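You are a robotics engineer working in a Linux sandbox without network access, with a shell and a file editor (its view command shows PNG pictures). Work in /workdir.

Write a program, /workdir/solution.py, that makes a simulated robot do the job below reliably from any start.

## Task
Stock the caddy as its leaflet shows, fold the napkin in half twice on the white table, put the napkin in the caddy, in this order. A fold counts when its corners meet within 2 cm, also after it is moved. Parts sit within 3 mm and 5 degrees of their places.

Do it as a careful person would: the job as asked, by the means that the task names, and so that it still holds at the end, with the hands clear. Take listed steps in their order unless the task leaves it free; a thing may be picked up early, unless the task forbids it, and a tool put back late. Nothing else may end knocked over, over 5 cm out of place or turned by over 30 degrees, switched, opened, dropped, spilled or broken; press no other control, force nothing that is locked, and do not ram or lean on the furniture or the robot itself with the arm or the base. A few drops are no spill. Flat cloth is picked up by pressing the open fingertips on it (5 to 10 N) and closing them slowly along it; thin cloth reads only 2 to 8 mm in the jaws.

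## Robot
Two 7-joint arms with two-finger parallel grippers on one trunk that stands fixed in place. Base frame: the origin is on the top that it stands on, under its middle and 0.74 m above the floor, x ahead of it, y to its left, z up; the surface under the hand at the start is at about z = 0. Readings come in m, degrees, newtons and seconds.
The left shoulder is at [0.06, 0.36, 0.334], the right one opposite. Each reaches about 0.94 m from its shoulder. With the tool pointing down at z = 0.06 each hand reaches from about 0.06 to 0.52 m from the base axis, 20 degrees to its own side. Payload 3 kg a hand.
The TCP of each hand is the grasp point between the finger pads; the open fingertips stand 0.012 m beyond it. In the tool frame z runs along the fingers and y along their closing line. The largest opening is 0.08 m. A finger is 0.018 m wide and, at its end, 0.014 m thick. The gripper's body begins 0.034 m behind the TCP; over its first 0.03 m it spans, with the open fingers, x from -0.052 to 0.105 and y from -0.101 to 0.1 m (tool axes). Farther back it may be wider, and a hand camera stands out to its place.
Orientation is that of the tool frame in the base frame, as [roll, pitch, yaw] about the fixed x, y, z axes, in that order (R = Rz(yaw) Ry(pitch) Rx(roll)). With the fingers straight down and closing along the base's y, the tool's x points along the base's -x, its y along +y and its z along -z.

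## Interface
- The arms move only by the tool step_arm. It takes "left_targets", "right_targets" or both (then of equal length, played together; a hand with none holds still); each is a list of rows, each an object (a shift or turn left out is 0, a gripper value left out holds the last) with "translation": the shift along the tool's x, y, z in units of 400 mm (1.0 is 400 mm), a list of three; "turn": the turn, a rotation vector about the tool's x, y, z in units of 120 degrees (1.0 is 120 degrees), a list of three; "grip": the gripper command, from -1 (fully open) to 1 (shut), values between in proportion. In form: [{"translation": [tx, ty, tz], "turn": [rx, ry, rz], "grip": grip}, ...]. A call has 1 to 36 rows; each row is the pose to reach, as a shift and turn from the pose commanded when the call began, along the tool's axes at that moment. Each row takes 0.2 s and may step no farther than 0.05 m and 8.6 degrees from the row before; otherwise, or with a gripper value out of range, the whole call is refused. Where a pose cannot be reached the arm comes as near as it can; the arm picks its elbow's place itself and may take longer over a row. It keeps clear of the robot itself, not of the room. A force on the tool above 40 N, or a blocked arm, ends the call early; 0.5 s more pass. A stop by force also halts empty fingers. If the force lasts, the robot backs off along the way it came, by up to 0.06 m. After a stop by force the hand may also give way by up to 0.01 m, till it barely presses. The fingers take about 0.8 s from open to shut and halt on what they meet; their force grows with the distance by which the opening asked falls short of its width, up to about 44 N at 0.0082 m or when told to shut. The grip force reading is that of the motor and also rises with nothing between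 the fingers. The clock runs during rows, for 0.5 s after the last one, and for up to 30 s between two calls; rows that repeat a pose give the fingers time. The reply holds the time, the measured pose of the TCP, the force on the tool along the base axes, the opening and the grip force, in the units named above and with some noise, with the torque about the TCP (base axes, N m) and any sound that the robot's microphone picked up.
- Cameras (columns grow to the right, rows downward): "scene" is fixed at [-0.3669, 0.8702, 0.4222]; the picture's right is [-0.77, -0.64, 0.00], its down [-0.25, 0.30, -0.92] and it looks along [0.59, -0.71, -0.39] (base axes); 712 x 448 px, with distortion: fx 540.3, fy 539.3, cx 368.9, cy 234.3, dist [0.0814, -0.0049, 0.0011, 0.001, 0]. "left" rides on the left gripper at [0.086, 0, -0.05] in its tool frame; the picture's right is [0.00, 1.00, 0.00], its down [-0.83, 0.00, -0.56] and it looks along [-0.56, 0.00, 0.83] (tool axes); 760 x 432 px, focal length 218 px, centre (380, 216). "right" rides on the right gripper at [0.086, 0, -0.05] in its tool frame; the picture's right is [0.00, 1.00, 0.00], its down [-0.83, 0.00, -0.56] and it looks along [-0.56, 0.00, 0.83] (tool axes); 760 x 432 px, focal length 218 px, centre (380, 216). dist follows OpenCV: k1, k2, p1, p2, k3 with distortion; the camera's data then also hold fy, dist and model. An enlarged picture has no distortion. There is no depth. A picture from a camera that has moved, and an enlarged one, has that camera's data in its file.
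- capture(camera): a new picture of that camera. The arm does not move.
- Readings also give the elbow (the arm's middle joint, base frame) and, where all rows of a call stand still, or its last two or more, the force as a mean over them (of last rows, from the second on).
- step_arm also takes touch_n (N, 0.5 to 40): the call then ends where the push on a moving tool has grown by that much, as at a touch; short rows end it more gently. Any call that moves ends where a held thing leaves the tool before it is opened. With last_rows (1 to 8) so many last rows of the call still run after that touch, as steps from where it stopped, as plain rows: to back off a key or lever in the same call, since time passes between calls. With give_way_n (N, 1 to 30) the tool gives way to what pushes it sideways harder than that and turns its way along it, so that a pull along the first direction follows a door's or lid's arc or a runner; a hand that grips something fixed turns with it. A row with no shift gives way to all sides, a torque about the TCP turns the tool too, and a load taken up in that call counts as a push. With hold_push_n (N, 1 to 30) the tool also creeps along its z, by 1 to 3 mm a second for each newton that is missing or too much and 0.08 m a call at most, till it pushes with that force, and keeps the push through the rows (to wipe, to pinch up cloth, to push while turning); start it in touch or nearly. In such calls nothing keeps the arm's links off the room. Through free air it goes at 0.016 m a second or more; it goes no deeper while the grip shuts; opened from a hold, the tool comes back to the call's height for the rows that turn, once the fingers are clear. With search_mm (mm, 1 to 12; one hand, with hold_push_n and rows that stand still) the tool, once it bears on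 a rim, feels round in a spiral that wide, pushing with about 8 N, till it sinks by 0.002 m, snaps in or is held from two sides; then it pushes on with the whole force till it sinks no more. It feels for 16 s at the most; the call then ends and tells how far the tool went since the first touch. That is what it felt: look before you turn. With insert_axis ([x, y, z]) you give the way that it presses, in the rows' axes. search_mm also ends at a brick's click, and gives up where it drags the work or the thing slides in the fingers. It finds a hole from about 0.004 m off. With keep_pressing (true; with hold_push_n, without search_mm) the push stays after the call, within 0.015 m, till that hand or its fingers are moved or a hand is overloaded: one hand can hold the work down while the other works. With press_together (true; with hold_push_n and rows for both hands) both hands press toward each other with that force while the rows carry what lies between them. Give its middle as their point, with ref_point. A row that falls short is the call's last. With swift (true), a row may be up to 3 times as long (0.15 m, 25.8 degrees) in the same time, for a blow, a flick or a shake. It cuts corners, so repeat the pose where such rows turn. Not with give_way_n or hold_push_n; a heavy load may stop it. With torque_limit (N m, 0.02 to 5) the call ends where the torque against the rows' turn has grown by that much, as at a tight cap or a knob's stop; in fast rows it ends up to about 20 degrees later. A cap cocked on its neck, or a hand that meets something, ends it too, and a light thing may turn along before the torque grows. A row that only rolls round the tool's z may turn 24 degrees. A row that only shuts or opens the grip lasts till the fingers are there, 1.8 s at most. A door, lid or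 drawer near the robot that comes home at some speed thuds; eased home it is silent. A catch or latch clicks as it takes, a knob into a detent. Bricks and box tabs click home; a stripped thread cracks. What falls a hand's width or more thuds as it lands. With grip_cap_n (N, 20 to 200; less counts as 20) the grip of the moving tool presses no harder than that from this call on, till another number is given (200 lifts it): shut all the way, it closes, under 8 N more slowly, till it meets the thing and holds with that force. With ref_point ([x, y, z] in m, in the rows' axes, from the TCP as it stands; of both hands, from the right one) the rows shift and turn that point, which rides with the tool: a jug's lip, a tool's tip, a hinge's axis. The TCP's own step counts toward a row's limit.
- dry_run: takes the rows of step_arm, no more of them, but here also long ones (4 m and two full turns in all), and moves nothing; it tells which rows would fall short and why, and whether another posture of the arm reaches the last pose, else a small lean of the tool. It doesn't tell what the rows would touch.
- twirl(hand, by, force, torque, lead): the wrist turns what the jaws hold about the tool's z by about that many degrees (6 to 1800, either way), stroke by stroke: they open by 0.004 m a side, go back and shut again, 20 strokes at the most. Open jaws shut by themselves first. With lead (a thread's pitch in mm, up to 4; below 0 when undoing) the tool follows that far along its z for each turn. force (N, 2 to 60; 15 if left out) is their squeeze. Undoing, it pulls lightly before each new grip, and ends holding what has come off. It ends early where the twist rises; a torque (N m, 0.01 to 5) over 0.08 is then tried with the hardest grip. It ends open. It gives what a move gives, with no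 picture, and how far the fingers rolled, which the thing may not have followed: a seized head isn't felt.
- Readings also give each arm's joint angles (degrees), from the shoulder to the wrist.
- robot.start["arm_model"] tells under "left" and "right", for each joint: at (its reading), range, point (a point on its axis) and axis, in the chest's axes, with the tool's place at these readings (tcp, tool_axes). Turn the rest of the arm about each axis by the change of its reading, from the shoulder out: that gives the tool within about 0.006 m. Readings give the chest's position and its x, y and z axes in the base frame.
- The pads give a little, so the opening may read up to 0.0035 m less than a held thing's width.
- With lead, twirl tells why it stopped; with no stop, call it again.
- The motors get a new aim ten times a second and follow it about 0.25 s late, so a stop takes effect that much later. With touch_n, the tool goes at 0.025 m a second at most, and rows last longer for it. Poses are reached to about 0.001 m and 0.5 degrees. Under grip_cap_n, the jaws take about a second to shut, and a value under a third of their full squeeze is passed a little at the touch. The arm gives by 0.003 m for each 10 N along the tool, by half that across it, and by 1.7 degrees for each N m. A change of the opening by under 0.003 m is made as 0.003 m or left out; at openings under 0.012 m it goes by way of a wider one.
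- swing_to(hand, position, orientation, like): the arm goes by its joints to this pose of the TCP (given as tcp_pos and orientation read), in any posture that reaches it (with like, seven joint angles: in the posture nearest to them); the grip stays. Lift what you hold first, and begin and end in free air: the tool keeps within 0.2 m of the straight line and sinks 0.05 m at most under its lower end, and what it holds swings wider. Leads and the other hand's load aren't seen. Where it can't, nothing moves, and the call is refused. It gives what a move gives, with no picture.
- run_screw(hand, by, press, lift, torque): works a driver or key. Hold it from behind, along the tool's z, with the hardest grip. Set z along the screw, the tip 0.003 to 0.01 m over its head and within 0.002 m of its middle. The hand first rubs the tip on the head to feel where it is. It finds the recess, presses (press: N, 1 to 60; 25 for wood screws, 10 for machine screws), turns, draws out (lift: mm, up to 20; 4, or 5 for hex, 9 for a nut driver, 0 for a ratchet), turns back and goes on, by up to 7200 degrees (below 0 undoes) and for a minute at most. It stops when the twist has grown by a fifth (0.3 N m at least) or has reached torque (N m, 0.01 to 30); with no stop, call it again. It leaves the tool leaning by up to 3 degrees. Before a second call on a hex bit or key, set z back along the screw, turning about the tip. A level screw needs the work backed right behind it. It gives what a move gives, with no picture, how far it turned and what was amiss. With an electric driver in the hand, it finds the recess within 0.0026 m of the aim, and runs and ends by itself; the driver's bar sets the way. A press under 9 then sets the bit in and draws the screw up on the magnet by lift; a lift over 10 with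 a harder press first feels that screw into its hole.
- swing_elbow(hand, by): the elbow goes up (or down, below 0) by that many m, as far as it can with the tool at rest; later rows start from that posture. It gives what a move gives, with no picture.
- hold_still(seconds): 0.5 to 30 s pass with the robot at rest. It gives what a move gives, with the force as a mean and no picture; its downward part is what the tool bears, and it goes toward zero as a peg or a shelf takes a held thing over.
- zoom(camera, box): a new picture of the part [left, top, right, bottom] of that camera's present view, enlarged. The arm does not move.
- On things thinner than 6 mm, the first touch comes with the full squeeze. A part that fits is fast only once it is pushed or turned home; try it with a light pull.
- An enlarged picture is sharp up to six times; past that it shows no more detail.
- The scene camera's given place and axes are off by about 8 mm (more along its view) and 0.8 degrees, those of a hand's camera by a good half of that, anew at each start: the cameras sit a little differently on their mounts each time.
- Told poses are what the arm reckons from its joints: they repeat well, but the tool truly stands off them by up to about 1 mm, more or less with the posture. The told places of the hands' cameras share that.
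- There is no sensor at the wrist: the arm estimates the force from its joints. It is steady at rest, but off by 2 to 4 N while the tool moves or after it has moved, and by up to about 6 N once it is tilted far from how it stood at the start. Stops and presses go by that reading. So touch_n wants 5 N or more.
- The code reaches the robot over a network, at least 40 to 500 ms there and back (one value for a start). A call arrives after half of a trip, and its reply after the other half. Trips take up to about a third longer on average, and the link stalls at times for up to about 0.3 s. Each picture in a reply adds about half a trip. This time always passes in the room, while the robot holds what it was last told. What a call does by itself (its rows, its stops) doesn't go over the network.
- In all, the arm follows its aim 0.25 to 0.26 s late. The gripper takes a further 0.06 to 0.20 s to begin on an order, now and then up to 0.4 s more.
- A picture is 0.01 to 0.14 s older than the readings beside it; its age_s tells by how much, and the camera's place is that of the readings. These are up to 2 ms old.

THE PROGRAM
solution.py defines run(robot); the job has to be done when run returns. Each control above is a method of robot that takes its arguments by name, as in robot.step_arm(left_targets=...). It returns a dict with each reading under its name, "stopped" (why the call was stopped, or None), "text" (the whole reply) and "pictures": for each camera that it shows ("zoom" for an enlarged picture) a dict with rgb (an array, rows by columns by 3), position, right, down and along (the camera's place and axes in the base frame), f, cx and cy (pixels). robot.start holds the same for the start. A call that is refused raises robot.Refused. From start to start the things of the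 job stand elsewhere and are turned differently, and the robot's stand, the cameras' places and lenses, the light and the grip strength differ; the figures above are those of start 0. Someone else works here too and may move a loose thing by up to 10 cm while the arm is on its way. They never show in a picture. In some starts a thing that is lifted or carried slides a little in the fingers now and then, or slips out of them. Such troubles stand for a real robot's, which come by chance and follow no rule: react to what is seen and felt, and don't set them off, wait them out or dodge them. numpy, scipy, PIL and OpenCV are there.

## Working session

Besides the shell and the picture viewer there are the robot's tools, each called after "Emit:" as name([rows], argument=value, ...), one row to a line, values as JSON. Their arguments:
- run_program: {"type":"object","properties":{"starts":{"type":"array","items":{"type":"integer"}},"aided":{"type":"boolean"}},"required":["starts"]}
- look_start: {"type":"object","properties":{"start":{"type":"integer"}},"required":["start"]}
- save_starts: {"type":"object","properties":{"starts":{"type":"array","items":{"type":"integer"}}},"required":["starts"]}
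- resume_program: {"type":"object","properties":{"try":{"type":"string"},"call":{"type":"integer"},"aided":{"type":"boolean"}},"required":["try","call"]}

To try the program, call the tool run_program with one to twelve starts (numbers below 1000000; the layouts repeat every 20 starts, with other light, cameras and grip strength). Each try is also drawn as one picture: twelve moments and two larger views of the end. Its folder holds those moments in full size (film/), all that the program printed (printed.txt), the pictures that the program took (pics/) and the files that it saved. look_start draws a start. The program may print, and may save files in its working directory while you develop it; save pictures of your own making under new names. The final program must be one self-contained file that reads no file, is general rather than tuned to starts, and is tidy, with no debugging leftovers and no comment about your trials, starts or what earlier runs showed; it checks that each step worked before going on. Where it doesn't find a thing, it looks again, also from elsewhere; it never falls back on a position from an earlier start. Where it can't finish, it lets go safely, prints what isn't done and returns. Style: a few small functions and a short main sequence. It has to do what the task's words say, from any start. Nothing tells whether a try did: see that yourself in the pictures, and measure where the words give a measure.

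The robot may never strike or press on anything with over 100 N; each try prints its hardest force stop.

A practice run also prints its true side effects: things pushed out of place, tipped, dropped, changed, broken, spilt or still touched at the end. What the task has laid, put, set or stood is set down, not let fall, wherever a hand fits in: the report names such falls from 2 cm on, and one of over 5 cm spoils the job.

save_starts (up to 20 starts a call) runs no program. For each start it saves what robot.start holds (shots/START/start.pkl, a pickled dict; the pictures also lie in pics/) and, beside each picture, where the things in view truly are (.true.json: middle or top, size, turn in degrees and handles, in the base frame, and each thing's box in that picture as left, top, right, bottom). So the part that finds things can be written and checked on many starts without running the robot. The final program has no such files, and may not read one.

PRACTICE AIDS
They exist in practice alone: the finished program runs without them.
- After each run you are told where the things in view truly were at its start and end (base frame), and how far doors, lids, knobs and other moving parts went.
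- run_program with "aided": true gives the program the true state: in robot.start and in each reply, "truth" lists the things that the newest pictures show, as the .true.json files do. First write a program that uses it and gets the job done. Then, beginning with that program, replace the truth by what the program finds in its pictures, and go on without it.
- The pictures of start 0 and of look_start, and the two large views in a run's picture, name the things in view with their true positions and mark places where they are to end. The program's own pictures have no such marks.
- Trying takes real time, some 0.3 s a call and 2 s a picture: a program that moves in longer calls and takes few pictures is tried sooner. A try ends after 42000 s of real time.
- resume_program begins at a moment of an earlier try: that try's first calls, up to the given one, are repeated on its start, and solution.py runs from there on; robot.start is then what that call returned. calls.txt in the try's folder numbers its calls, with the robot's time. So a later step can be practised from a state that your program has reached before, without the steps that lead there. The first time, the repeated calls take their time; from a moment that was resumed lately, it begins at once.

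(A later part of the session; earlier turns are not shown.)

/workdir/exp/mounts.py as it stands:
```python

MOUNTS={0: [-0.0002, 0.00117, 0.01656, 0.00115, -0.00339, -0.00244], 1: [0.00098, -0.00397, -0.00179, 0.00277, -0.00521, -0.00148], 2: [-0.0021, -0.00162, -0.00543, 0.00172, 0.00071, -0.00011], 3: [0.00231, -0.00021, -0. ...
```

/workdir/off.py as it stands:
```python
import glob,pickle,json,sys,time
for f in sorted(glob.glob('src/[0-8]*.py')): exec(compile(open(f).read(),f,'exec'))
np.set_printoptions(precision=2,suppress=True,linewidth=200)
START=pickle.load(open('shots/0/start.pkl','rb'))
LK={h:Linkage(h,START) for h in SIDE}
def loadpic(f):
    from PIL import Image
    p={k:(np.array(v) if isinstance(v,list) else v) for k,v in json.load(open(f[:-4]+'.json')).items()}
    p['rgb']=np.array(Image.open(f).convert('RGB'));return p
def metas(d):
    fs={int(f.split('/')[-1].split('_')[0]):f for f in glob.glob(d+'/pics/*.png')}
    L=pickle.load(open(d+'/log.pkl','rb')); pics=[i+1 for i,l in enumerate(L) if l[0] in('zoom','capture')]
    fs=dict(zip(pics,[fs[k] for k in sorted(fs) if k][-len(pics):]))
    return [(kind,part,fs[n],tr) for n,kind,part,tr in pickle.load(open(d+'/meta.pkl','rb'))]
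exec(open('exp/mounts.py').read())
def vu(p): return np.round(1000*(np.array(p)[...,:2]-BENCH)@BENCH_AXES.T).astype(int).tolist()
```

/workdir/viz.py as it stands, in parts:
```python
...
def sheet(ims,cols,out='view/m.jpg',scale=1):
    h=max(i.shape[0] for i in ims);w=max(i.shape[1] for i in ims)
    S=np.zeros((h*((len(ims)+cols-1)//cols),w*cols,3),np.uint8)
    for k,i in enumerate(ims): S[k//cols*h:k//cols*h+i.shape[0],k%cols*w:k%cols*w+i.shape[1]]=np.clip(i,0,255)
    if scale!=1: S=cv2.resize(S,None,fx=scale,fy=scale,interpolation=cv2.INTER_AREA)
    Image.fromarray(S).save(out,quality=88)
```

```bash
cd /workdir; cat exp/dev.py; cat dry.py; cat src/50_clothsight.py; python3 - <<EOF
import pickle,glob
for d in sorted(glob.glob('runs/034_*')):
    L=pickle.load(open(d+'/log.pkl','rb'))
    for i,(n,k,r) in enumerate(L):
        if 'out of reach' in r.get('text',''):
            t=r['text']; j=t.find('out of reach')
            print(d,i,t[max(0,j-200):j+300].replace('\n',' | '))
            print(r['left_tcp_pos'],r['left_joint angles'],r['right_tcp_pos'])
            break
EOF
```

```text
import time, pickle
from itertools import combinations
np.set_printoptions(precision=4, suppress=True, linewidth=200)
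LOG=[]
_call=Arms.call
STD=('time_s','left_','right_','chest','left j','right j')
def _dbg(self,name,**kw):
    if self.now['time_s']>CAP: raise RuntimeError('cap')
    r=_call(self,name,**kw)
    LOG.append((name,kw,{k:v for k,v in self.now.items() if k not in('pictures','arm_model')}))
    if name in('step_arm','hold_still','swing_to','swing_elbow') and VERB:
        hs=[h for h in SIDE if h+'_targets' in kw or kw.get('hand')==h] or SIDE
        extra=' | '.join(l for l in r['text'].split('\n') if not l.startswith(STD))
        opt={k:v for k,v in kw.items() if 'targets' not in k and k not in('position','orientation','like','hand','insert_axis')}
        print(f"#{len(LOG)} t={r['time_s']}",*[f"{h[0]} {self.pose(h).place} {np.round(self.pose(h)[3:]).astype(int)} F{r[h+'_ft_force']} g{self.gap(h)}/{r[h+'_grasp_force']}" for h in hs],opt or '',extra[:170])
    return r
Arms.call=_dbg
VERB=False
CAP=200
def dump():
    pickle.dump(LOG,open('log.pkl','wb'))
def truth(arms,name):
    return [t for t in arms.now.get('truth',[]) if t['name']==name]
def run(robot):
    t=time.time()
    try: main(Arms(robot))
    except Exception as e:
        import traceback; print('EXC',repr(e),[(f.name,f.lineno) for f in traceback.extract_tb(e.__traceback__)])
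    finally:
        dump(); print('real',time.time()-t, time.strftime('%H:%M:%S')); print('.\n'*3+' '*2500)
KEYS= [(0.5487, -0.1106, 0.3148), (0.5551, -0.0698, 0.2702), (0.5526, -0.0891, 0.3403), (0.5119, -0.0772, 0.2455), (0.6273, -0.0347, 0.3399), (0.5533, -0.0859, 0.2898), (0.4854, -0.0008, 0.3099), (0.5508, -0.1007, 0.2924), (0.5492, -0.1087, 0.2578), (0.5919, -0.1164, 0.2392), (0.5491, -0.1075, 0.2732), (0.5564, -0.0925, 0.2858), (0.4851, -0.0014, 0.3195), (0.5563, -0.06, 0.2754), (0.567, -0.0413, 0.3465), (0.4853, -0.0061, 0.2427), (0.523, -0.022, 0.3162), (0.5816, -0.1031, 0.344), (0.5497, -0.1054, 0.3307), (0.55, -0.1029, 0.328)]
def which(a):
    d=np.linalg.norm(np.array(KEYS)-a.pose('left').place,axis=1)
    return int(d.argmin()) if d.min()<0.002 else None
META=[]
def note(a,kind,part=None):
    META.append((len(LOG),kind,part,a.now.get('truth'))); pickle.dump(META,open('meta.pkl','wb'))

def P(*v): return np.array(v,float)
def nap(a):
    t=truth(a,'napkin')
    if t:
        c=np.array(t[0]['own_corners'])
        print('   napkin',t[0]['own_corners'],t[0]['lies_open'],t[0]['top_z'])
        return c
from off import *
import off
class Fake(Arms):
    def __init__(s): s.links=LK; s.now={'left_ft_force':np.zeros(3),'right_ft_force':np.zeros(3)}; s.P={}
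    def pose(s,h): return s.P[h]
    def call(s,*a,**k): pass
    def rows(s,*a,**k): pass
    def gap(s,h): return 0.002
    def swing(s,h,p): p=LK[h].unwound(p); s.P[h]=p; s.now[h+'_joint angles']=LK[h].easy_posture(p)
    def travel(s,routes,speed=0.2,gap=None,**o):
        lines=[[s.P[h],*map(LK[h].unwound,r)] for h,r in routes.items()]
        T=dict(zip(routes,between(lines,speed)))
        if 'touch_n' in o and len(T)==2:
            k=1+sum(length(l.spot-r.spot)<s.taut for l,r in zip(T['left'],T['right'])); T={h:t[:k] for h,t in T.items()}
        for h,t in T.items():
            q=s.now[h+'_joint angles']; ok=LK[h].follows(q,t); m=99;e=-9
            for p in t:
                q=LK[h].solve(q,p); lo,hi=LK[h].model['range'].T; m=min(m,*(q-lo),*(hi-q)); e=max(e,SIDE[h]*(LK[h].forward(q)[3][3][1]-LK[h].shoulder[1]))
            s.now[h+'_joint angles']=q; s.P[h]=t[-1]; print(f"{h[0]}{'' if ok else '!!'}{m:.0f}/{e*100:.0f}",end=' ')
        return {'stopped':None}


# ---------------------------------------------------------------- seeing the napkin

CLOTH, CHECKS = 0.33, 0.029
Edge = namedtuple("Edge", "spot inward merit")


class Napkin:
    """The checked cloth as it lies in a chart. Its outline runs anticlockwise."""

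    def __init__(self, chart):
        red, yellow, _ = np.moveaxis(chart.shades, 2, 0)
        self.chart, dye = chart, red - 0.6 * np.maximum(yellow, 0)
        patches, count = ndimage.label(closed(opened(dye > 0.09, 1), 10))
        checks = ndimage.sum_labels(dye > 0.5, patches, np.arange(count + 1))
        if checks[1:].max(initial=0) < 1000:
            raise Trouble("the napkin is not in sight")
        self.mask = ndimage.binary_fill_holes(patches == 1 + checks[1:].argmax())
        self.outline = chart.outline(self.mask)
        self.spots, self.shade = chart.grid[self.mask], chart.logs[self.mask][:, 1]
        self.area, self.middle = len(self.spots) * chart.step ** 2, self.spots.mean(0)

    def nearest(self, spots):
        return self.outline[length(self.outline - spots[..., None, :]).argmin(-1)]

    def weave(self, spot, bearing):
        """How clearly the checks near a spot run along and across the bearing, as they do along a hem."""
        near = length(self.spots - spot) < 0.045
        spots, shade = self.spots[near][::3], self.shade[near][::3]
        bearings = bearing + np.arange(-9, 10, 3)
        waves = [np.exp(2j * np.pi / CHECKS * spots @ towards(bearings + side).T) for side in (0, 90)]
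        return np.abs((shade - shade.mean()) @ waves).min(0).max() / (len(shade) * shade.std())

    def tips(self):
        """The outline's sharp points. The merit is high at the cloth's own corners."""
        around = towards(np.arange(0, 360, 5)) * np.array([0.02, 0.028, 0.036])[:, None, None]
        covered = self.chart.read(self.mask, self.outline[:, None, None] + around)
        angles = 360 * covered.mean((1, 2))
        tips = []
        for index in np.argsort(angles)[:np.sum(angles < 150)]:
            spot, inward = self.outline[index], heading(around[covered[index]].sum(0))
            if all(length(spot - tip.spot) > 0.03 for tip in tips):
                tips.append(Edge(spot, inward, self.weave(spot, inward + 45) - abs(angles[index] - 88) / 150))
        return tips

    def edges(self):
        """Spots all along the outline. The merit is high at hems and low at folds."""
        chords = np.roll(self.outline, -30, 0) - np.roll(self.outline, 30, 0)
        return [Edge(spot, heading(chord) + 90, self.weave(spot, heading(chord)))
                for spot, chord in zip(self.outline[::8], chords[::8])]

    def sides(self):
        """Both ends of each straight stretch of the outline, the longest first."""
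        ends = cv2.approxPolyDP(np.float32(self.outline), 0.025, True)[:, 0].astype(float)
        return sorted(zip(ends, np.roll(ends, -1, 0)), key=lambda side: -length(side[1] - side[0]))

    def bears(self, grasp):
        """Whether both fingertips would stand on cloth."""
        pads = np.array(list(product((-0.007, 0.007), (-0.029, -0.02, 0.02, 0.029))))
        return self.chart.read(self.mask, grasp.spot + pads @ towards(grasp.yaw + np.array([0, 90]))).all()

    def frame(self, bearing):
        """The corners where four lines along its edges meet, anticlockwise from the near right one."""
        middle, size, angle = cv2.minAreaRect(np.float32(self.outline))
        shares = (self.outline - middle) @ towards(np.array([angle, angle + 90])).T / size
        sectors = angle + heading(shares.T)
        lines = []
        for outward in wrapped(angle, bearing, 90) + np.array([180, 270, 0, 90]):
            edge = np.float32(1000 * self.outline[np.abs(wrapped(sectors - outward)) < 40])
            way, through = cv2.fitLine(edge, cv2.DIST_HUBER, 0, 0, 0).reshape(2, 2) / 1000
            lines.append(np.cross(at(through, 1), at(way, 0)))
        corners = np.cross(lines, np.roll(lines, -1, 0))
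        return corners[:, :2] / corners[:, 2:]
runs/034_start1 9 .0, 1.5, -1.5] | left_torque: [-0.01, 0.0, -0.2] | left_finger_gap: 0.0021 | left_grasp_force: 24.2 | left_joint angles: [61.1, 19.7, -6.9, 81.5, 2.8, 55.3, -1.2] | left_elbow: [0.1571, 0.204, 0.604] | left hand out of reach, approached as far as the arm can: row 18 (row 18: the arm would meet the other arm; short by 0.018 m and 5.0 degrees) | right_tcp_pos: [0.4999, -0.4501, 0.2699] | right_orientation: [-179.9, 0.0, -179.9] | right_ft_force: [1.4, 1.4, -1.0] | right_torque: [0.02, 0.08, 0.02] | right_finger_gap: 0.
[0.4797, -0.2496, 0.4566] [61.1, 19.7, -6.9, 81.5, 2.8, 55.3, -1.2] [0.4999, -0.4501, 0.2699]
runs/034_start10 9 .7, 1.4, -0.5] | left_torque: [-0.1, 0.25, -0.03] | left_finger_gap: 0.002 | left_grasp_force: 37.2 | left_joint angles: [60.6, 19.3, -6.1, 81.7, 2.1, 55.1, 0.0] | left_elbow: [0.1571, 0.206, 0.6048] | left hand out of reach, approached as far as the arm can: row 18 (row 18: the arm would meet the other arm; short by 0.013 m and 4.0 degrees) | right_tcp_pos: [0.5002, -0.4497, 0.2702] | right_orientation: [-179.8, 0.1, 179.9] | right_ft_force: [1.2, 0.9, -1.5] | right_torque: [-0.09, 0.08, 0.07] | right_finger_gap: 0.
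[0.4784, -0.2495, 0.4609] [60.6, 19.3, -6.1, 81.7, 2.1, 55.1, 0.0] [0.5002, -0.4497, 0.2702]
runs/034_start12 144 , -0.9, 0.0] | left_torque: [0.21, 0.23, -0.03] | left_finger_gap: 0.002 | left_grasp_force: 24.8 | left_joint angles: [60.5, 19.8, -6.4, 81.4, 3.0, 55.3, -1.7] | left_elbow: [0.1579, 0.2039, 0.6039] | left hand out of reach, approached as far as the arm can: row 18 (row 18: the arm would meet the other arm; short by 0.018 m and 5.0 degrees) | right_tcp_pos: [0.5004, -0.4504, 0.2698] | right_orientation: [179.8, -0.1, -179.9] | right_ft_force: [1.1, -0.8, -0.3] | right_torque: [0.3, 0.14, 0.04] | right_finger_gap: 0.
[0.4803, -0.2495, 0.4574] [60.5, 19.8, -6.4, 81.4, 3.0, 55.3, -1.7] [0.5004, -0.4504, 0.2698]
runs/034_start13 200 1.1, -0.4, 0.8] | left_torque: [0.0, -0.08, 0.15] | left_finger_gap: 0.002 | left_grasp_force: 45.1 | left_joint angles: [60.7, 19.0, -5.9, 81.9, 1.2, 54.8, 1.3] | left_elbow: [0.1561, 0.2071, 0.606] | left hand out of reach, approached as far as the arm can: row 18 (row 18: the arm would meet the other arm; short by 0.012 m and 4.0 degrees) | right_tcp_pos: [0.5, -0.4504, 0.2699] | right_orientation: [180.0, 0.0, 179.9] | right_ft_force: [-0.6, 0.3, 0.6] | right_torque: [0.03, -0.18, -0.01] | right_finger_gap: 0.036
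[0.4765, -0.2499, 0.4636] [60.7, 19.0, -5.9, 81.9, 1.2, 54.8, 1.3] [0.5, -0.4504, 0.2699]
runs/034_start14 171 .6, -0.7, -0.6] | left_torque: [0.1, 0.28, -0.28] | left_finger_gap: 0.0022 | left_grasp_force: 33.2 | left_joint angles: [60.0, 19.4, -5.6, 81.3, 1.8, 55.3, 0.5] | left_elbow: [0.1581, 0.206, 0.605] | left hand out of reach, approached as far as the arm can: row 17 (row 17: the arm would meet the other arm; short by 0.014 m and 4.0 degrees) | right_tcp_pos: [0.5008, -0.4497, 0.2704] | right_orientation: [-179.9, 0.1, 180.0] | right_ft_force: [0.2, -0.4, 0.1] | right_torque: [-0.08, 0.07, 0.03] | right_finger_gap: 0.
[0.4805, -0.2485, 0.4613] [60.0, 19.4, -5.6, 81.3, 1.8, 55.3, 0.5] [0.5008, -0.4497, 0.2704]
runs/034_start4 9 -0.8, -1.3] | left_torque: [-0.1, -0.09, -0.04] | left_finger_gap: 0.0023 | left_grasp_force: 38.8 | left_joint angles: [60.6, 19.8, -6.1, 81.2, 2.1, 55.4, -0.9] | left_elbow: [0.158, 0.2041, 0.6042] | left hand out of reach, approached as far as the arm can: row 18 (row 18: the arm would meet the other arm; short by 0.018 m and 5.0 degrees) | right_tcp_pos: [0.4995, -0.4507, 0.2698] | right_orientation: [-179.9, -0.1, 179.8] | right_ft_force: [1.4, -1.0, 0.3] | right_torque: [0.06, 0.01, -0.16] | right_finger_gap: 0
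[0.4789, -0.2507, 0.4573] [60.6, 19.8, -6.1, 81.2, 2.1, 55.4, -0.9] [0.4995, -0.4507, 0.2698]
runs/034_start5 9 7, 0.1, 1.7] | left_torque: [-0.06, 0.11, -0.09] | left_finger_gap: 0.002 | left_grasp_force: 39.4 | left_joint angles: [60.4, 19.6, -6.0, 81.3, 2.0, 55.3, -0.3] | left_elbow: [0.1581, 0.2049, 0.604] | left hand out of reach, approached as far as the arm can: row 18 (row 18: the arm would meet the other arm; short by 0.016 m and 5.0 degrees) | right_tcp_pos: [0.4998, -0.4502, 0.2697] | right_orientation: [179.8, -0.1, -179.8] | right_ft_force: [-0.7, 0.5, 0.5] | right_torque: [0.0, -0.16, 0.14] | right_finger_gap: 0.
[0.4801, -0.2496, 0.4596] [60.4, 19.6, -6.0, 81.3, 2.0, 55.3, -0.3] [0.4998, -0.4502, 0.2697]
runs/034_start8 9  2.8, -1.2] | left_torque: [-0.19, -0.09, -0.11] | left_finger_gap: 0.0021 | left_grasp_force: 36.2 | left_joint angles: [61.7, 19.1, -7.2, 82.0, 2.3, 54.9, 0.0] | left_elbow: [0.1549, 0.206, 0.6058] | left hand out of reach, approached as far as the arm can: row 18 (row 18: the arm would meet the other arm; short by 0.015 m and 4.0 degrees) | right_tcp_pos: [0.4998, -0.45, 0.27] | right_orientation: [-180.0, 0.2, 179.9] | right_ft_force: [0.0, -1.9, 1.1] | right_torque: [0.31, -0.04, 0.05] | right_finger_gap: 0.0801
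[0.4769, -0.2496, 0.4606] [61.7, 19.1, -7.2, 82.0, 2.3, 54.9, 0.0] [0.4998, -0.45, 0.27]
runs/034_start9 9  -1.5, 0.1] | left_torque: [-0.11, 0.14, -0.14] | left_finger_gap: 0.0018 | left_grasp_force: 41.9 | left_joint angles: [61.4, 19.4, -7.1, 81.5, 2.5, 55.4, 0.1] | left_elbow: [0.1559, 0.2049, 0.6051] | left hand out of reach, approached as far as the arm can: row 18 (row 18: the arm would meet the other arm; short by 0.015 m and 4.0 degrees) | right_tcp_pos: [0.5, -0.4498, 0.2705] | right_orientation: [179.9, -0.1, -179.9] | right_ft_force: [-0.9, 2.2, 2.0] | right_torque: [-0.14, -0.03, 0.2] | right_finger_gap: 0.08
[0.4789, -0.249, 0.4609] [61.4, 19.4, -7.1, 81.5, 2.5, 55.4, 0.1] [0.5, -0.4498, 0.2705]
```

```bash
cd /workdir; cat src/20_sight.py src/30_parts.py src/35_partsight.py src/40_stock.py
```

```text
# ---------------------------------------------------------------- sight

EYE = np.array([0.086, 0.0, -0.05])
EYE_AXES = np.array([[0.0, 1.0, 0.0], [-0.827, 0.0, -0.562], [-0.562, 0.0, 0.827]])
FOCAL, FRAME = 218, np.array([760, 432])


class View:
    """A hand camera's picture. The mount is the camera's shift and turn from its told pose, in its own axes."""

    def __init__(self, picture, mount):
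        self.rgb = np.asarray(picture["rgb"], np.float32)
        self.white = np.median(self.rgb[self.rgb[..., 2] >= np.percentile(self.rgb[..., 2], 85)], 0)
        self.told = np.array(picture["position"]), np.array([picture[key] for key in ("right", "down", "along")])
        self.focal, self.centre = picture["f"], np.array([picture["cx"], picture["cy"]])
        self.remount(mount)

    def remount(self, mount):
        place, axes = self.told
        self.place = place + mount[:3] @ axes
        self.axes = Rotation.from_rotvec(mount[3:]).as_matrix() @ axes

    def pixels(self, points):
        seen = (points - self.place) @ self.axes.T
        return seen[..., :2] / np.maximum(seen[..., 2:], 1e-3) * self.focal + self.centre

    def spots(self, pixels, z):
        """Where the rays through these pixels meet a level plane."""
        rays = (pixels - self.centre) / self.focal @ self.axes[:2] + self.axes[2]
        return self.place[:2] + rays[..., :2] * ((z - self.place[2]) / rays[..., 2])[..., None]


class Chart:
    """A level plane of a view redrawn from straight above, rows along x and columns along y."""

    def __init__(self, view, middle, reach, z, step=0.001):
        self.origin, self.step = np.asarray(middle) - reach, step
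        count = int(2 * reach / step) + 1
        self.grid = self.origin + step * np.dstack(np.indices((count, count)))
        pixels = view.pixels(np.dstack([self.grid, np.full((count, count), z)]))
        self.rgb = cv2.remap(view.rgb, pixels.astype(np.float32), None, cv2.INTER_LINEAR)
        self.logs = np.log((cv2.GaussianBlur(self.rgb, (0, 0), 1) + 6) / (view.white + 6))

    @property
    def shades(self):
        """Red over green, green over blue and brightness, as logarithms that are zero for white."""
        return np.dstack([-np.diff(self.logs), self.logs[..., 1]])

    def outline(self, mask):
        contours, _ = cv2.findContours(mask.astype(np.uint8), cv2.RETR_EXTERNAL, cv2.CHAIN_APPROX_NONE)
        return self.origin + self.step * max(contours, key=cv2.contourArea)[:, 0, ::-1]

    def read(self, layer, spots):
        cells = np.clip(np.round((spots - self.origin) / self.step).astype(int), 0, len(layer) - 1)
        return layer[cells[..., 0], cells[..., 1]]


def disc(radius):
    return cv2.getStructuringElement(cv2.MORPH_ELLIPSE, (2 * radius + 1,) * 2)


def opened(mask, radius):
    return cv2.morphologyEx(mask.astype(np.uint8), cv2.MORPH_OPEN, disc(radius))


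def closed(mask, radius):
    return cv2.morphologyEx(mask.astype(np.uint8), cv2.MORPH_CLOSE, disc(radius))


def look(arms, middle, reach, z):
    """The right hand's picture of a level disc, enlarged as far as that allows."""
    pose = arms.pose("right")
    rim = np.array([at(middle + reach * way, z) for way in towards(np.arange(0, 360, 15))])
    seen = (pose.turn.inv().apply(rim - pose.place) - EYE) @ EYE_AXES.T
    pixels = np.clip(seen[:, :2] / np.maximum(seen[:, 2:], 0.01) * FOCAL + FRAME / 2, 0, FRAME).round()
    reply = arms.call("zoom", camera="right", box=[int(edge) for edge in (*pixels.min(0), *pixels.max(0))])
    return View(reply["pictures"]["zoom"], arms.mount)


# ---------------------------------------------------------------- the caddy and its parts

CADDY_SIZE, CADDY_TOP = np.array([0.304, 0.24]), 0.022
TRAY_SIZE, TRAY_MIDDLE, TRAY_FLOOR = np.array([0.228, 0.228]), np.array([-0.029, 0.0]), 0.006
HOLES = np.array([(0.12, 0.0864), (0.12, 0.0288), (0.12, -0.0288), (0.12, -0.0864)])

# A mark is what a thing is known by: level circles at a height above its foot, and the shade at their centre.
Mark = namedtuple("Mark", "height radii shade")
HOLE_MARKS = [Mark(0.016, (radius, radius + 0.0016), None) for radius in (0.0182, 0.0182, 0.0202, 0.0232)]
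WHITE, GREY, BLACK = (0, 0, -0.4), (0.22, 0.5, -1.6), (0.15, 0.15, -2.2)
RED, AMBER, YELLOW = (1.08, 0.7, -1.8), (0.61, 1.45, -1.8), (0.29, 1.6, -0.9)

# In the leaflet's order. The seat is the height of the foot once the part is in its place.
Part = namedtuple("Part", "name radius height grip_height grip_width hole seat mark")
PARTS = [
    Part("salt shaker", 0.0175, 0.068, 0.046, 0.035, 0, TRAY_FLOOR, Mark(0.068, (0.0115, 0.0132), WHITE)),
    Part("pepper shaker", 0.0175, 0.068, 0.046, 0.035, 1, TRAY_FLOOR, Mark(0.068, (0.0115, 0.0132), GREY)),
    Part("sauce bottle", 0.0195, 0.115, 0.106, 0.017, 2, TRAY_FLOOR, Mark(0.115, (0.007, 0.0085), RED)),
    Part("honey pot", 0.0225, 0.05, 0.048, 0.045, 3, TRAY_FLOOR, Mark(0.05, (0.0185, 0.0227), AMBER)),
    Part("honey pot lid", 0.0225, 0.029, 0.028, 0.016, 3, 0.05, Mark(0.01, (0.0227,), YELLOW)),
    Part("salt cap", 0.017, 0.015, 0.016, 0.034, 0, 0.064, Mark(0.0135, (0.017,), WHITE)),
    Part("pepper cap", 0.017, 0.015, 0.016, 0.034, 1, 0.064, Mark(0.0135, (0.017,), WHITE)),
    Part("sauce cap", 0.012, 0.018, 0.016, 0.024, 2, 0.106, Mark(0.018, (0.0115,), BLACK)),
]


class Caddy(namedtuple("Caddy", "x y angle")):
    """Its own first axis points from the tray to the row of holes."""

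    @property
    def axes(self):
        return towards(np.array([self.angle, self.angle + 90]))

    @property
    def corners(self):
        return self.spot(np.array([(1, 1), (1, -1), (-1, -1), (-1, 1)]) * CADDY_SIZE / 2)

    def spot(self, own=(0.0, 0.0)):
        return self[:2] + np.asarray(own) @ self.axes

    def beyond(self, spots, size=CADDY_SIZE, middle=(0.0, 0.0)):
        return (np.abs((spots - self.spot(middle)) @ self.axes.T) - size / 2).max(-1)

    def seat(self, part):
        return at(self.spot(HOLES[part.hole]), part.seat)

    def uppermost(self, hole, placed):
        """The mark and the foot of whatever shows on top at a hole."""
        stack = [(part.mark, self.seat(part)) for part in placed if part.hole == hole]
        return stack[-1] if stack else (HOLE_MARKS[hole], at(self.spot(HOLES[hole]), TRAY_FLOOR))


def ring_scores(chart, radii):
    """For each cell, how much of the circles round it shows as an edge; 1 is all of them."""
    slopes = np.gradient(chart.logs, axis=0) + 1j * np.gradient(chart.logs, axis=1)
    edges = (slopes ** 2).sum(-1)
    edges /= cv2.dilate(np.abs(edges), disc(2)) + 4e-4
    reach = int(max(radii) / chart.step) + 3
    around = np.arange(-reach, reach + 1)[:, None] + 1j * np.arange(-reach, reach + 1)
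    weights = sum(np.exp(-(np.abs(around) - radius / chart.step) ** 2 / 0.8) for radius in radii)
    kernel = weights / weights.sum() * np.exp(2j * np.angle(around))
    return cv2.filter2D(edges.real, -1, kernel.real) + cv2.filter2D(edges.imag, -1, kernel.imag)


def pinpoint(view, mark, foot, reach):
    """The exact foot of a thing that stands within reach of the given one, and how clearly it shows."""
    chart = Chart(view, foot[:2], reach + max(mark.radii) + 0.003, foot[2] + mark.height, 0.0004)
    scores = ring_scores(chart, mark.radii) * (length(chart.grid - foot[:2]) < reach)
    peak = chart.grid[np.unravel_index(scores.argmax(), scores.shape)]
    weights = np.maximum(scores - 0.8 * scores.max(), 1e-9) * (length(chart.grid - peak) < 0.001)
    return at(np.average(chart.grid.reshape(-1, 2), 0, weights.ravel()), foot[2]), scores.max()


def search(views, mark, foot, reach, taken):
    """The rough foot of a thing that at least two views agree on, away from the spots already taken."""
    layers = []
    for view in views:
        chart = Chart(view, foot[:2], reach + 0.03, foot[2] + mark.height)
        likeness = np.exp(-length((cv2.blur(chart.shades, (7, 7)) - mark.shade) / (0.3, 0.6, 1.2)) ** 2)
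        layers.append(cv2.dilate(ring_scores(chart, mark.radii) * likeness, disc(8)))
    scores = cv2.blur(np.sort(layers, 0)[-3:-1].mean(0), (7, 7)) * (length(chart.grid - foot[:2]) < reach)
    for other in taken:
        scores[length(chart.grid - other[:2]) < 0.026] = 0
    print('     search %.2f'%scores.max(),end='') #DEBUG
    best = chart.grid[np.unravel_index(scores.argmax(), scores.shape)]
    print('/%.2f'%scores[length(chart.grid-best)>0.026].max(),end='') #DEBUG
    return at(best, foot[2]) if scores.max() > 0.11 else None


def rough_caddy(view):
    """The wooden rectangle of the right size, turned so that its holes lie on the side away from the robot."""
    chart = Chart(view, view.place[:2], 0.45, CADDY_TOP, 0.0015)
    wood = closed(opened((chart.shades[..., :2] > (0.15, 0.3)).all(-1), 2), 3)
    patches, count = ndimage.label(opened(ndimage.binary_fill_holes(wood), 18))
    for patch in range(1, count + 1):
        middle, size, angle = cv2.minAreaRect(np.float32(chart.outline(patches == patch)))
        if np.abs(sorted(size, reverse=True) - CADDY_SIZE).max() < 0.03:
            holes = cv2.dilate(ring_scores(chart, (0.0185, 0.0205, 0.0235)), disc(8))
            ways = [Caddy(*middle, wrapped(angle + 90 * (size[0] < size[1]) + turn)) for turn in (0, 180)]
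            return max(ways, key=lambda caddy: chart.read(holes, caddy.spot(HOLES)).sum())
    return None


def align(views, marks, feet, mount):
    """Finds how the camera sits on its mount and where the things stand, so that all views agree."""
    heights = feet[:, 2] + [mark.height for mark in marks]
    for reach in (0.015, 0.004):
        found = [[pinpoint(view, mark, foot, reach) for mark, foot in zip(marks, feet)] for view in views]
        pixels = [view.pixels(np.c_[[foot[:2] for foot, _ in row], heights]) for view, row in zip(views, found)]
        weights = np.clip(np.array([[score for _, score in row] for row in found]) / 0.2 - 1, 0.01, 1)[..., None]

        def misses(guess):
            spots = guess[6:].reshape(-1, 2)
            for view in views:
                view.remount(guess[:6])
            seen = np.array([view.spots(row, heights) for view, row in zip(views, pixels)])
            row_length = length(spots[0] - spots[3]) - length(HOLES[0] - HOLES[3])
            return np.r_[(weights * (seen - spots)).ravel(), row_length, 0.05 * guess[:6]]

        guess = least_squares(misses, np.r_[mount, feet[:, :2].ravel()], loss="soft_l1", f_scale=0.0003).x
        misses(guess)
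        mount, feet = guess[:6], np.c_[guess[6:].reshape(-1, 2), feet[:, 2]]
    return mount, feet


def find_caddy(arms):
    for y in (-0.42, -0.2, -0.5):
        arms.move("right", Pose(0.46, y, 0.3, 0, 30))
        caddy = rough_caddy(View(arms.call("capture", camera="right")["pictures"]["right"], arms.mount))
        if caddy:
            return caddy
    raise Trouble("the caddy is not in sight")


def survey(arms, placed, loose):
    """Turns the wrist above the caddy and gives the caddy's pose and the feet of the loose parts."""
    caddy = find_caddy(arms)
    spot, views = caddy.spot((0.015, 0)), []
    for height, reach, turns in ((0.21, 0.19, (120, 30, -60, -150)), (0.26, 0.3, (-110, -20, 70, 150))):
        for turn in turns:
            arms.move("right", Pose(*spot, height, arms.links["right"].middle_yaw(spot) + turn))
            views.append(look(arms, caddy.spot(), reach, CADDY_TOP))
        marks, feet = map(list, zip(*(caddy.uppermost(hole, placed) for hole in range(4))))
        for part in loose:
            foot = search(views, part.mark, at(caddy.spot(), TRAY_FLOOR), reach + 0.03, feet)
            if foot is None and part == PARTS[len(placed)]:
                foot = search(views, part.mark, caddy.seat(part), 0.012, [])
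            if foot is None:
                break
            marks.append(part.mark)
            feet.append(foot if caddy.beyond(foot[:2]) < 0 else at(foot, 0))
        else:
            arms.mount, feet = align(views, marks, np.array(feet), arms.mount)
            caddy = Caddy(*feet[:4, :2].mean(0), heading(feet[0] - feet[3]) - 90)
            return Caddy(*caddy.spot(-HOLES.mean(0)), caddy.angle), dict(zip(loose, feet[4:]))
    raise Trouble(f"the {part.name} is nowhere to be seen standing")


# ---------------------------------------------------------------- stocking

OVER_PARTS = 0.16


def hand_points(gap):
    """Points that fill the fingers, the gripper's body, its camera and the wrist, in the tool's axes."""
    boxes = [((-0.009, 0.009), (gap / 2, gap / 2 + 0.014), (-0.01, 0.012)),
             ((-0.01, 0.01), (gap / 2, gap / 2 + 0.03), (-0.034, -0.015)),
             ((-0.03, 0.03), (0, 0.101), (-0.1, -0.034)),
             ((-0.055, -0.03), (0, 0.016), (-0.08, -0.045)),
             ((0.075, 0.11), (0, 0.016), (-0.08, -0.045)),
             ((0.03, 0.11), (0, 0.016), (-0.1, -0.07)),
             ((-0.05, 0.05), (0, 0.05), (-0.28, -0.27))]
    half = np.array([point for box in boxes
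                     for point in product(*(np.linspace(*span, int(np.ptp(span) / 0.012) + 2) for span in box))])
    return np.vstack([half, half * (1, -1, 1)])


def clearance(pose, hand, caddy, standing):
    """The hand's room from the caddy and the parts. On the outer side it has to keep close over the caddy."""
    points = pose.place + pose.turn.apply(hand)
    spots, heights = points[:, :2], points[:, 2]
    frame = np.max([caddy.beyond(spots), -caddy.beyond(spots, TRAY_SIZE, TRAY_MIDDLE), heights - CADDY_TOP], 0)
    room = [frame.min(), spots[:, 1].min() - caddy.corners[:, 1].min() + 0.045]
    for part, foot in standing.items():
        away, over = length(spots - foot[:2]), heights - foot[2]
        room += [np.maximum(away - part.radius, over - 0.65 * part.height).min(),
                 np.maximum(away - max(part.mark.radii) - 0.002, over - part.height).min()]
    return min(room)


def carrying_route(part, pick, put, standing):
    """From the grasp to above the place, no higher than it takes to pass over what stands near the way."""
    way = np.linspace(pick.spot, put.spot, 20)
    level = max(pick.z + 0.06, put.z + 0.045)
    for other, foot in standing.items():
        near = length(way - foot[:2]).min() < other.radius + part.radius + 0.015
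        level = max(level, foot[2] + other.height + (part.grip_height + 0.015 if near else 0.005))
    bend = pick.shifted(0.15 * (put.spot - pick.spot)) if pick.tilt else pick
    return [pick.shifted(up=0.025), bend.height(level), put.height(max(level, put.z + 0.075))]


def plan_transfer(links, part, source, caddy, standing):
    """The roomiest and most upright way of holding the hand in which the arm can make the whole transfer."""
    hand = hand_points(part.grip_width + 0.014)
    options = []
    for tilt in (0, 5, 15, 25, 32):
        ends = [{yaw: links.unwound(Pose(*foot, yaw, tilt).shifted(up=part.grip_height)) for yaw in range(0, 360, 5)}
                for foot in (source, caddy.seat(part))]
        rooms = [{yaw: clearance(pose, hand, caddy, standing) for yaw, pose in end.items()} for end in ends]
        for yaw, spin in product(ends[0], range(-150, 181, 30)):
            pick, put = ends[0][yaw], ends[1][(yaw + spin) % 360]
            room = min(rooms[0][yaw], rooms[1][(yaw + spin) % 360], 0.01)
            strain = sum(abs(pose.yaw - heading(pose.spot - links.shoulder)) for pose in (pick, put))
            if room > 0:
                options.append((tilt + abs(spin) + strain / 20 - 3000 * room, pick, put))
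    hopeless = set()
    for _, pick, put in sorted(options):
        if pick not in hopeless:
            route = [pick, *carrying_route(part, pick, put, standing), put]
            if links.follows(links.easy_posture(put), between([route[::-1]])[0], 2.5):
                return pick, put
            hopeless.add(pick)
    raise Trouble(f"there is no safe way to move the {part.name}")


def sighted(arms, mark, foot):
    """How far off its expected place a thing under the hand stands."""
    view = look(arms, foot[:2], 0.045, foot[2] + mark.height)
    found, score = pinpoint(view, mark, foot, 0.005)
    print('     sighted',np.round(1000*(found-foot)[:2],1),'%.2f/%.2f'%(score,pinpoint(view, mark, foot, 0.025)[1])) #DEBUG
    if score < max(0.17, 0.65 * pinpoint(view, mark, foot, 0.025)[1]):
        raise Trouble("something is not where it should stand")
    return (found - foot)[:2]


def holds(arms, part):
    return abs(arms.gap("right") - part.grip_width + 0.001) < 0.004


def take(arms, part, foot, pick, route):
    halfway = route[-1].shifted((pick.spot - route[-1].spot) / 2)
    arms.move("right", arms.pose("right").height(OVER_PARTS), halfway.height(OVER_PARTS), route[1],
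              gap=part.grip_width + 0.014)
    pick = pick.shifted(sighted(arms, part.mark, foot))
    arms.settle("right", pick.height(foot[2] + part.height + 0.022))
    if arms.move("right", pick, speed=0.025, touch_n=8)["stopped"] and arms.pose("right").z > pick.z + 0.003:
        raise Trouble(f"the fingers met something beside the {part.name}")
    arms.settle("right", pick)
    arms.grip(["right"], [0])
    if not holds(arms, part):
        raise Trouble(f"the {part.name} is not between the fingers")
    arms.move("right", *route[:2], route[2])


def lower_into_place(arms, part, put):
    """Lowers the part by touch. Where it meets a rim, it is lifted off and tried close by."""
    depth = (CADDY_TOP if part.seat == TRAY_FLOOR else TRAY_FLOOR + PARTS[part.hole].height) - part.seat
    ways = towards(put.yaw + np.array([0, 180, 90, 270, 45, 225, 135, 315]))
    for offset in [(0, 0), *(0.002 * ways[:4]), *(0.004 * ways)]:
        over = put.shifted(offset, depth + 0.01)
        arms.settle("right", arms.pose("right").height(over.z), over, speed=0.1)
        arms.move("right", put.shifted(offset, -0.005), speed=0.015, touch_n=6)
        print('     lowered',np.round(1000*np.array(offset),1),round(1000*(arms.pose('right').z-put.z),1)) #DEBUG
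        if not holds(arms, part):
            raise Trouble(f"the {part.name} slipped out")
        if arms.pose("right").z < put.z + 0.55 * depth:
            return
    raise Trouble(f"the {part.name} does not go into its place")


def place(arms, part, caddy, placed, put):
    if not holds(arms, part):
        raise Trouble(f"the {part.name} slipped out")
    offset = sighted(arms, *caddy.uppermost(part.hole, placed))
    lower_into_place(arms, part, put.shifted(offset))
    if part.name.endswith("cap"):
        reply = arms.grip(["right"], [0] * 8, hold_push_n=28, insert_axis=put.turn.inv().apply(-UP).tolist())
        if "snap" not in reply["text"] and arms.pose("right").z > put.z + 0.0005:
            raise Trouble(f"the {part.name} did not click")
    arms.grip(["right"], [part.grip_width + 0.012])
    arms.move("right", arms.pose("right").shifted(up=0.07))
    sighted(arms, part.mark, caddy.seat(part) + at(offset, 0))


def stock_caddy(arms):
    caddy, feet = survey(arms, [], PARTS)
    for count, part in enumerate(PARTS):
        placed, waiting = PARTS[:count], PARTS[count + 1:]
        in_hand = False
        for tries_left in range(3, -1, -1):
            print(part.name,arms.now['time_s']) #DEBUG
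            try:
                if in_hand:
                    put = put.shifted(caddy.seat(part)[:2] - put.spot)
                    arms.move("right", put.height(arms.pose("right").z))
                else:
                    twin = min((other for other in feet if other.mark == part.mark and other not in placed),
                               key=lambda other: length(feet[other] - caddy.seat(part)))
                    feet[part], feet[twin] = feet[twin], feet[part]
                    standing = {other: feet[other] for other in waiting}
                    standing |= {other: caddy.seat(other) for other in placed if other.hole != part.hole}
                    pick, put = plan_transfer(arms.links["right"], part, feet[part], caddy, standing)
                    take(arms, part, feet[part], pick, carrying_route(part, pick, put, standing))
                place(arms, part, caddy, placed, put)
                break
            except Trouble as trouble:
                print('TROUBLE',trouble) #DEBUG
                if not tries_left:
                    raise
                in_hand = holds(arms, part)
                arms.move("right", arms.pose("right").height(0.2))
                caddy, feet = survey(arms, placed, waiting if in_hand else [part, *waiting])
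    return caddy
```

```bash
cd /workdir; grep -n "ASIDE\|def draw_out" -A1 exp/old/60_cloth_a.py | head -40; sed -n '/def draw_out/,/def first_hold/p' exp/old/60_cloth_a.py; cat leaf.py; cat ev.sh rs.sh; cat sq.py; grep -v "^\.\|^ *$" runs/034_start13/printed.txt | cut -c1-200 | head -80
```

```text
10:ASIDE = {"left": Pose(0.33, 0.14, 0.25, -45), "right": Pose(0.5, -0.45, 0.27, 0)}
11-OVERVIEW = Pose(0.51, -0.21, 0.29, 0, 30)
--
127:        arms.swing("left", ASIDE["left"])
128-
--
136:def draw_out(arms, yaw):
137-    """Lets the cloth hang from the left hand and trails it over the table, its lowest corner last."""
--
201:                arms.swing("right", ASIDE["right"])
202-                pinch(arms, {"left": first_hold(arms, napkin, attempt)}, 0.046)
def draw_out(arms, yaw):
    """Lets the cloth hang from the left hand and trails it over the table, its lowest corner last."""
    far = Pose(*bench(0.07, -0.17), 0.485, yaw).leaning(AHEAD + 90, 25)
    arms.move("left", arms.pose("left").shifted(up=0.12), far.shifted(0.015 * BENCH_AXES[1]))
    arms.move("left", far, speed=0.01)
    arms.move("left", Pose(*bench(0.055, 0.19), 0.08, yaw), Pose(*bench(0.055, 0.24), 0.05, yaw - 20), speed=0.14)


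def first_hold(arms, napkin, attempt):
from dry import *
import json,glob
LF=[]
for s in range(20):
    for f in glob.glob(f'shots/{s}/pics/*.true.json'):
        j=json.load(open(f)); th=j if isinstance(j,list) else j.get('things',j)
        L=[t for t in th if t['name']=='leaflet']
        if L: LF.append((s,L[0]['centre'],L[0]['yaw'])); break
def body(gap=0.05):
    ring=lambda r,z:[(r*c,r*s,z) for c,s in towards(np.arange(0,360,20))]
    return np.vstack([hand_points(gap)]+[ring(0.045,z) for z in np.arange(-0.1,-0.2,-0.02)]+[ring(0.06,z) for z in np.arange(-0.2,-0.31,-0.02)])
B=body()
def leaf(pose):
    P=pose.place+pose.turn.apply(B); out=[]
    for s,c,yaw in LF:
        d=P-np.array(c); n=towards(yaw+90); w=towards(yaw)
        a=d[:,:2]@n; b=d[:,:2]@w; z=d[:,2]; sl=np.array([0.193,0.265])/0.328
        along=a*sl[0]+z*sl[1]; nor=-a*sl[1]+z*sl[0]
        e=np.stack([np.abs(along)-0.164,np.abs(b)-0.21,nor-0.003],1)
        out.append((length(np.maximum(e,0))+np.minimum(e.max(1),0)).min())
    return min(out),LF[int(np.argmin(out))][0],out[9]
def mutual(p,q,g=0.05):
    from scipy.spatial import cKDTree
    b=body(g); return cKDTree(p.place+p.turn.apply(b)).query(q.place+q.turn.apply(b))[0].min()
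#!/bin/bash
for d in runs/$1*; do echo -n "== ${d#*start} "; grep -E -v "^[. ]*$|^   T |real|${NO:-XXXX}" $d/printed.txt | sed -E "s/ +/ /g; s/[{}']//g; s/ pinch //; s/left/L/; s/right/R/; s/, /,/g; s/True/T/g; s/False/F/g; s/\(run,[0-9]+\),//; s/TROUBLE the/!/; s/ fingers did not catch the cloth/ miss/; s/ hand cannot pinch the napkin where it lies/ reach/; s/; the commanded.*//" | cut -c1-200 | tr '\n' ';' | cut -c1-${X:-700}; echo; done
#!/bin/bash
date; for d in runs/$1*; do echo $d; grep -E -v "^[. ]*$|^   T " $d/printed.txt | cut -c1-250; done; rm -f view/m.jpg; python3 -c "
from show import *
show(sorted(glob.glob('runs/$1*')),${2:-0.62})"
from viz import *
def seq(d,kinds=None,sel=slice(None),reach=0.3,step=0.002,mid=(0.38,-0.135)):
    ims=[]
    for k,p,f,tr in [m for m in metas(d) if m[0]!='survey' and (kinds is None or m[0] in kinds)][sel]:
        v=View(loadpic(f),np.zeros(6)); c=Chart(v,mid,reach,0.002,step)
        im=np.ascontiguousarray(c.rgb.astype(np.uint8))
        for t in [t for t in tr or [] if t['name']=='napkin']:
            for i,q in enumerate(t['own_corners']):
                cv2.circle(im,px(c,q),3,(0,0,255),1); cv2.putText(im,str(i),px(c,q),0,0.45,(0,0,255),1)
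        cv2.putText(im,d.split('_')[-1]+' '+f.split('/')[-1][:3]+' '+k,(3,12),0,0.4,(0,255,0),1); ims.append(im)
    return ims
def drawg(im,c,g,col):
    if g is None: return
    a,b=towards(g.yaw+90)*0.03,towards(g.yaw+180)*0.025
    cv2.line(im,px(c,g.spot-a),px(c,g.spot+a),col,5); cv2.line(im,px(c,g.spot),px(c,g.spot+b),col,2)
def napof(d,i,s=None):
    k,p,f,tr=[m for m in metas(d) if m[0]!='survey'][i]
    return Napkin(Chart(View(loadpic(f),np.array(MOUNTS.get(int(d.split('start')[1]),[0]*6),float)),BENCH,0.3,0.002))
def pinches(d):
    L=pickle.load(open(d+'/log.pkl','rb')); out=[]
    for i,(n,kw,now) in enumerate(L):
        if n=='step_arm' and kw.get('hold_push_n')==8:
            b=L[i-1][2]
            for h in SIDE:
                if h+'_targets' in kw:
                    yaw=(Rotation.from_euler('xyz',b[h+'_orientation'],degrees=True)*FLIP).as_euler('xyz',degrees=True)[2]
                    out.append((i,h,Pose(*b[h+'_tcp_pos'],yaw),now[h+'_finger_gap']))
    return out
def story(d,kinds=('spread','fold1','fold2','carry'),reach=0.28,step=0.002,mid=(0.36,-0.135)):
    M=[m for m in pickle.load(open(d+'/meta.pkl','rb'))]; ms=[(a[0],)+b for a,b in zip(M,metas(d)) if b[0] in kinds]; P=pinches(d); ims=[]
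    for j,(n,k,p,f,tr) in enumerate(ms):
        c=Chart(View(loadpic(f),np.array(MOUNTS.get(int(d.split('start')[1]),[0]*6),float)),mid,reach,0.002,step)
        im=np.ascontiguousarray(c.rgb.astype(np.uint8)); nx=ms[j+1][0] if j+1<len(ms) else 1e9
        for i,h,g,gap in P:
            if n<=i<nx:
                a=towards(g.yaw+90)*0.03; cv2.line(im,px(c,g.spot-a),px(c,g.spot+a),(0,200,0) if gap>0.0011 else (0,0,0),3)
        for t in [t for t in tr or [] if t['name']=='napkin']:
            for i,q in enumerate(t['own_corners']):
                cv2.circle(im,px(c,q),3,(0,0,255),-1); cv2.putText(im,str(i),px(c,q),0,0.55,(0,0,255),2)
        cv2.putText(im,d.split('start')[-1]+' '+k,(3,16),0,0.6,(0,0,0),2); ims.append(im)
    return ims
     search 0.34/0.13     search 0.32/0.13     search 0.20/0.02     search 0.53/0.13     search 0.43/0.12     search 0.58/0.49     search 0.49/0.23     search 0.52/0.12salt shaker 20.7
     sighted [0.9 0.1] 0.50/0.50
     sighted [ 0.9 -0.3] 0.48/0.48
     lowered [0 0] 0.5
     sighted [-0.5 -0.6] 0.48/0.48
pepper shaker 49.4
     sighted [-0.  -0.1] 0.45/0.45
     sighted [ 1.3 -0.9] 0.49/0.49
     lowered [0 0] -0.2
     sighted [0.6 0.8] 0.50/0.50
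sauce bottle 75.3
     sighted [-1.1 -0.5] 0.27/0.27
     sighted [ 0.9 -0.9] 0.40/0.40
     lowered [0 0] -0.3
     sighted [-1.2 -0.9] 0.27/0.35
honey pot 98.8
     sighted [-0.1  0.2] 0.60/0.60
     sighted [ 0.6 -1.7] 0.53/0.53
     lowered [0 0] -0.1
     sighted [-0.8  0.4] 0.62/0.62
honey pot lid 122.3
     sighted [0.2 0.8] 0.68/0.68
     sighted [-0.5 -1.8] 0.63/0.63
     lowered [0 0] 0.6
     sighted [-0.4  0.7] 0.56/0.56
salt cap 144.3
     sighted [1.2 0.4] 0.68/0.68
     sighted [-3.8  2.5] 0.23/0.23
     lowered [0 0] 9.5
     lowered [ 1.5 -1.3] 9.7
     lowered [-1.5  1.3] 9.5
     lowered [1.3 1.5] 9.4
     lowered [-1.3 -1.5] 9.5
     lowered [ 3.1 -2.6] 9.5
     lowered [-3.1  2.6] 9.5
     lowered [2.6 3.1] 9.5
     lowered [-2.6 -3.1] 9.4
     lowered [4.  0.3] 9.5
     lowered [-4.  -0.3] 9.5
     lowered [-0.3  4. ] 9.4
     lowered [ 0.3 -4. ] 9.3
TROUBLE the salt cap does not go into its place
     search 0.50/0.22     search 0.52/0.10salt cap 232.6
     sighted [ 1.  -0.7] 0.32/0.32
     lowered [0 0] 0.7
     sighted [ 0.7 -0.8] 0.49/0.49
pepper cap 248.2
     sighted [0.4 1.7] 0.70/0.70
     sighted [2.5 0.7] 0.39/0.39
     lowered [0 0] 1.7
     sighted [ 0.1 -0.1] 0.56/0.56
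sauce cap 273.8
     sighted [-0.4  0.7] 0.63/0.63
     sighted [ 1.2 -2. ] 0.34/0.34
     lowered [0 0] 1.2
     sighted [0.3 0.7] 0.61/0.61
MOUNT [0.00086, 0.00175, -0.00087, -0.00299, -0.00303, -0.00176] Caddy(x=np.float64(0.3549745777142555), y=np.float64(-0.5187622367664023), angle=np.float64(0.11292430720047264))
   T spread [[-153, -157], [-57, -116], [95, -76], [-89, -47]] z [4 1 1 6] open 0.22 top 0.069
   A0.21
   pinch ('left', [50, -65], -155, 0, 0.002) 324 
TROUBLE a move ended early: out of reach
   T spread [[43, -179], [78, -165], [89, -179], [-47, -150]] z [ 1  1 10  2] open 0.13 top 0.084
   A0.15
   pinch ('left', [-41, -161], -43, 0, 0.0081) 352 
TROUBLE a move ended early: out of reach
EXC Trouble('a move ended early: out of reach') [('run', 997), ('main', 1053), ('spread', 908), ('let_go', 805), ('travel', 184)]
real 1914.2831273078918 01:47:05
```

```bash
cd /workdir; cat off.py | head -40; cat viz.py; python3 - <<EOF
import pickle,glob
d='runs/034_start13'
L=pickle.load(open(d+'/log.pkl','rb'))
z=[(i,round(r['time_s'])) for i,(n,k,r) in enumerate(L) if n in('zoom','capture')]
fs=sorted(glob.glob(d+'/pics/*.png'))
print(z); print([f.split('/')[-1] for f in fs])
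EOF
```

```text
import glob,pickle,json,sys,time
for f in sorted(glob.glob('src/[0-8]*.py')): exec(compile(open(f).read(),f,'exec'))
np.set_printoptions(precision=2,suppress=True,linewidth=200)
START=pickle.load(open('shots/0/start.pkl','rb'))
LK={h:Linkage(h,START) for h in SIDE}
def loadpic(f):
    from PIL import Image
    p={k:(np.array(v) if isinstance(v,list) else v) for k,v in json.load(open(f[:-4]+'.json')).items()}
    p['rgb']=np.array(Image.open(f).convert('RGB'));return p
def metas(d):
    fs={int(f.split('/')[-1].split('_')[0]):f for f in glob.glob(d+'/pics/*.png')}
    L=pickle.load(open(d+'/log.pkl','rb')); pics=[i+1 for i,l in enumerate(L) if l[0] in('zoom','capture')]
    fs=dict(zip(pics,[fs[k] for k in sorted(fs) if k][-len(pics):]))
    return [(kind,part,fs[n],tr) for n,kind,part,tr in pickle.load(open(d+'/meta.pkl','rb'))]
exec(open('exp/mounts.py').read())
def vu(p): return np.round(1000*(np.array(p)[...,:2]-BENCH)@BENCH_AXES.T).astype(int).tolist()
from off import *
from PIL import Image
def px(c,s): return tuple(int(round(x)) for x in ((np.array(s)[:2]-c.origin)/c.step)[::-1])
def drawnap(n,label=''):
    c=n.chart; im=np.ascontiguousarray(c.rgb.astype(np.uint8))
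    cv2.polylines(im,[np.array([px(c,s) for s in n.outline])],True,(0,160,0),1)
    for t in n.tips():
        cv2.line(im,px(c,t.spot),px(c,t.spot+0.03*towards(t.inward)),(0,0,255),2)
        cv2.putText(im,'%d'%t.angle,px(c,t.spot),0,0.45,(0,0,0),1)
    cv2.putText(im,label,(3,14),0,0.45,(0,0,255),1)
    return im
def sheet(ims,cols,out='view/m.jpg',scale=1):
    h=max(i.shape[0] for i in ims);w=max(i.shape[1] for i in ims)
    S=np.zeros((h*((len(ims)+cols-1)//cols),w*cols,3),np.uint8)
    for k,i in enumerate(ims): S[k//cols*h:k//cols*h+i.shape[0],k%cols*w:k%cols*w+i.shape[1]]=np.clip(i,0,255)
    if scale!=1: S=cv2.resize(S,None,fx=scale,fy=scale,interpolation=cv2.INTER_AREA)
    Image.fromarray(S).save(out,quality=88)
[(2, 4), (4, 10), (6, 13), (8, 17), (10, 21), (12, 30), (19, 40), (26, 49), (28, 54), (37, 66), (44, 75), (46, 79), (54, 89), (61, 99), (63, 102), (70, 112), (77, 122), (79, 125), (88, 137), (93, 144), (95, 149), (101, 158), (142, 216), (144, 221), (146, 225), (148, 229), (150, 233), (152, 237), (158, 248), (160, 253), (167, 263), (173, 274), (175, 280), (182, 290), (190, 304), (193, 308), (206, 338)]
['000_left.png', '000_right.png', '000_scene.png', '003_right.png', '006_zoom.png', '008_zoom.png', '011_zoom.png', '013_zoom.png', '016_zoom.png', '024_zoom.png', '033_zoom.png', '036_zoom.png', '047_zoom.png', '055_zoom.png', '058_zoom.png', '067_zoom.png', '076_zoom.png', '079_zoom.png', '087_zoom.png', '096_zoom.png', '098_zoom.png', '109_zoom.png', '114_zoom.png', '117_zoom.png', '124_zoom.png', '171_right.png', '173_zoom.png', '175_zoom.png', '178_zoom.png', '180_zoom.png', '182_zoom.png', '189_zoom.png', '191_zoom.png', '199_zoom.png', '206_zoom.png', '208_zoom.png', '216_zoom.png', '225_zoom.png', '228_zoom.png', '242_zoom.png']
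```

```bash
cd /workdir; rm -f view/m.jpg; python3 - <<EOF
from viz import *
d='runs/034_start13/pics/'
sheet([loadpic(d+f+'_zoom.png')['rgb'] for f in('033','124','182','199')],4,scale=0.5)
EOF
```

```text
(no output)
```

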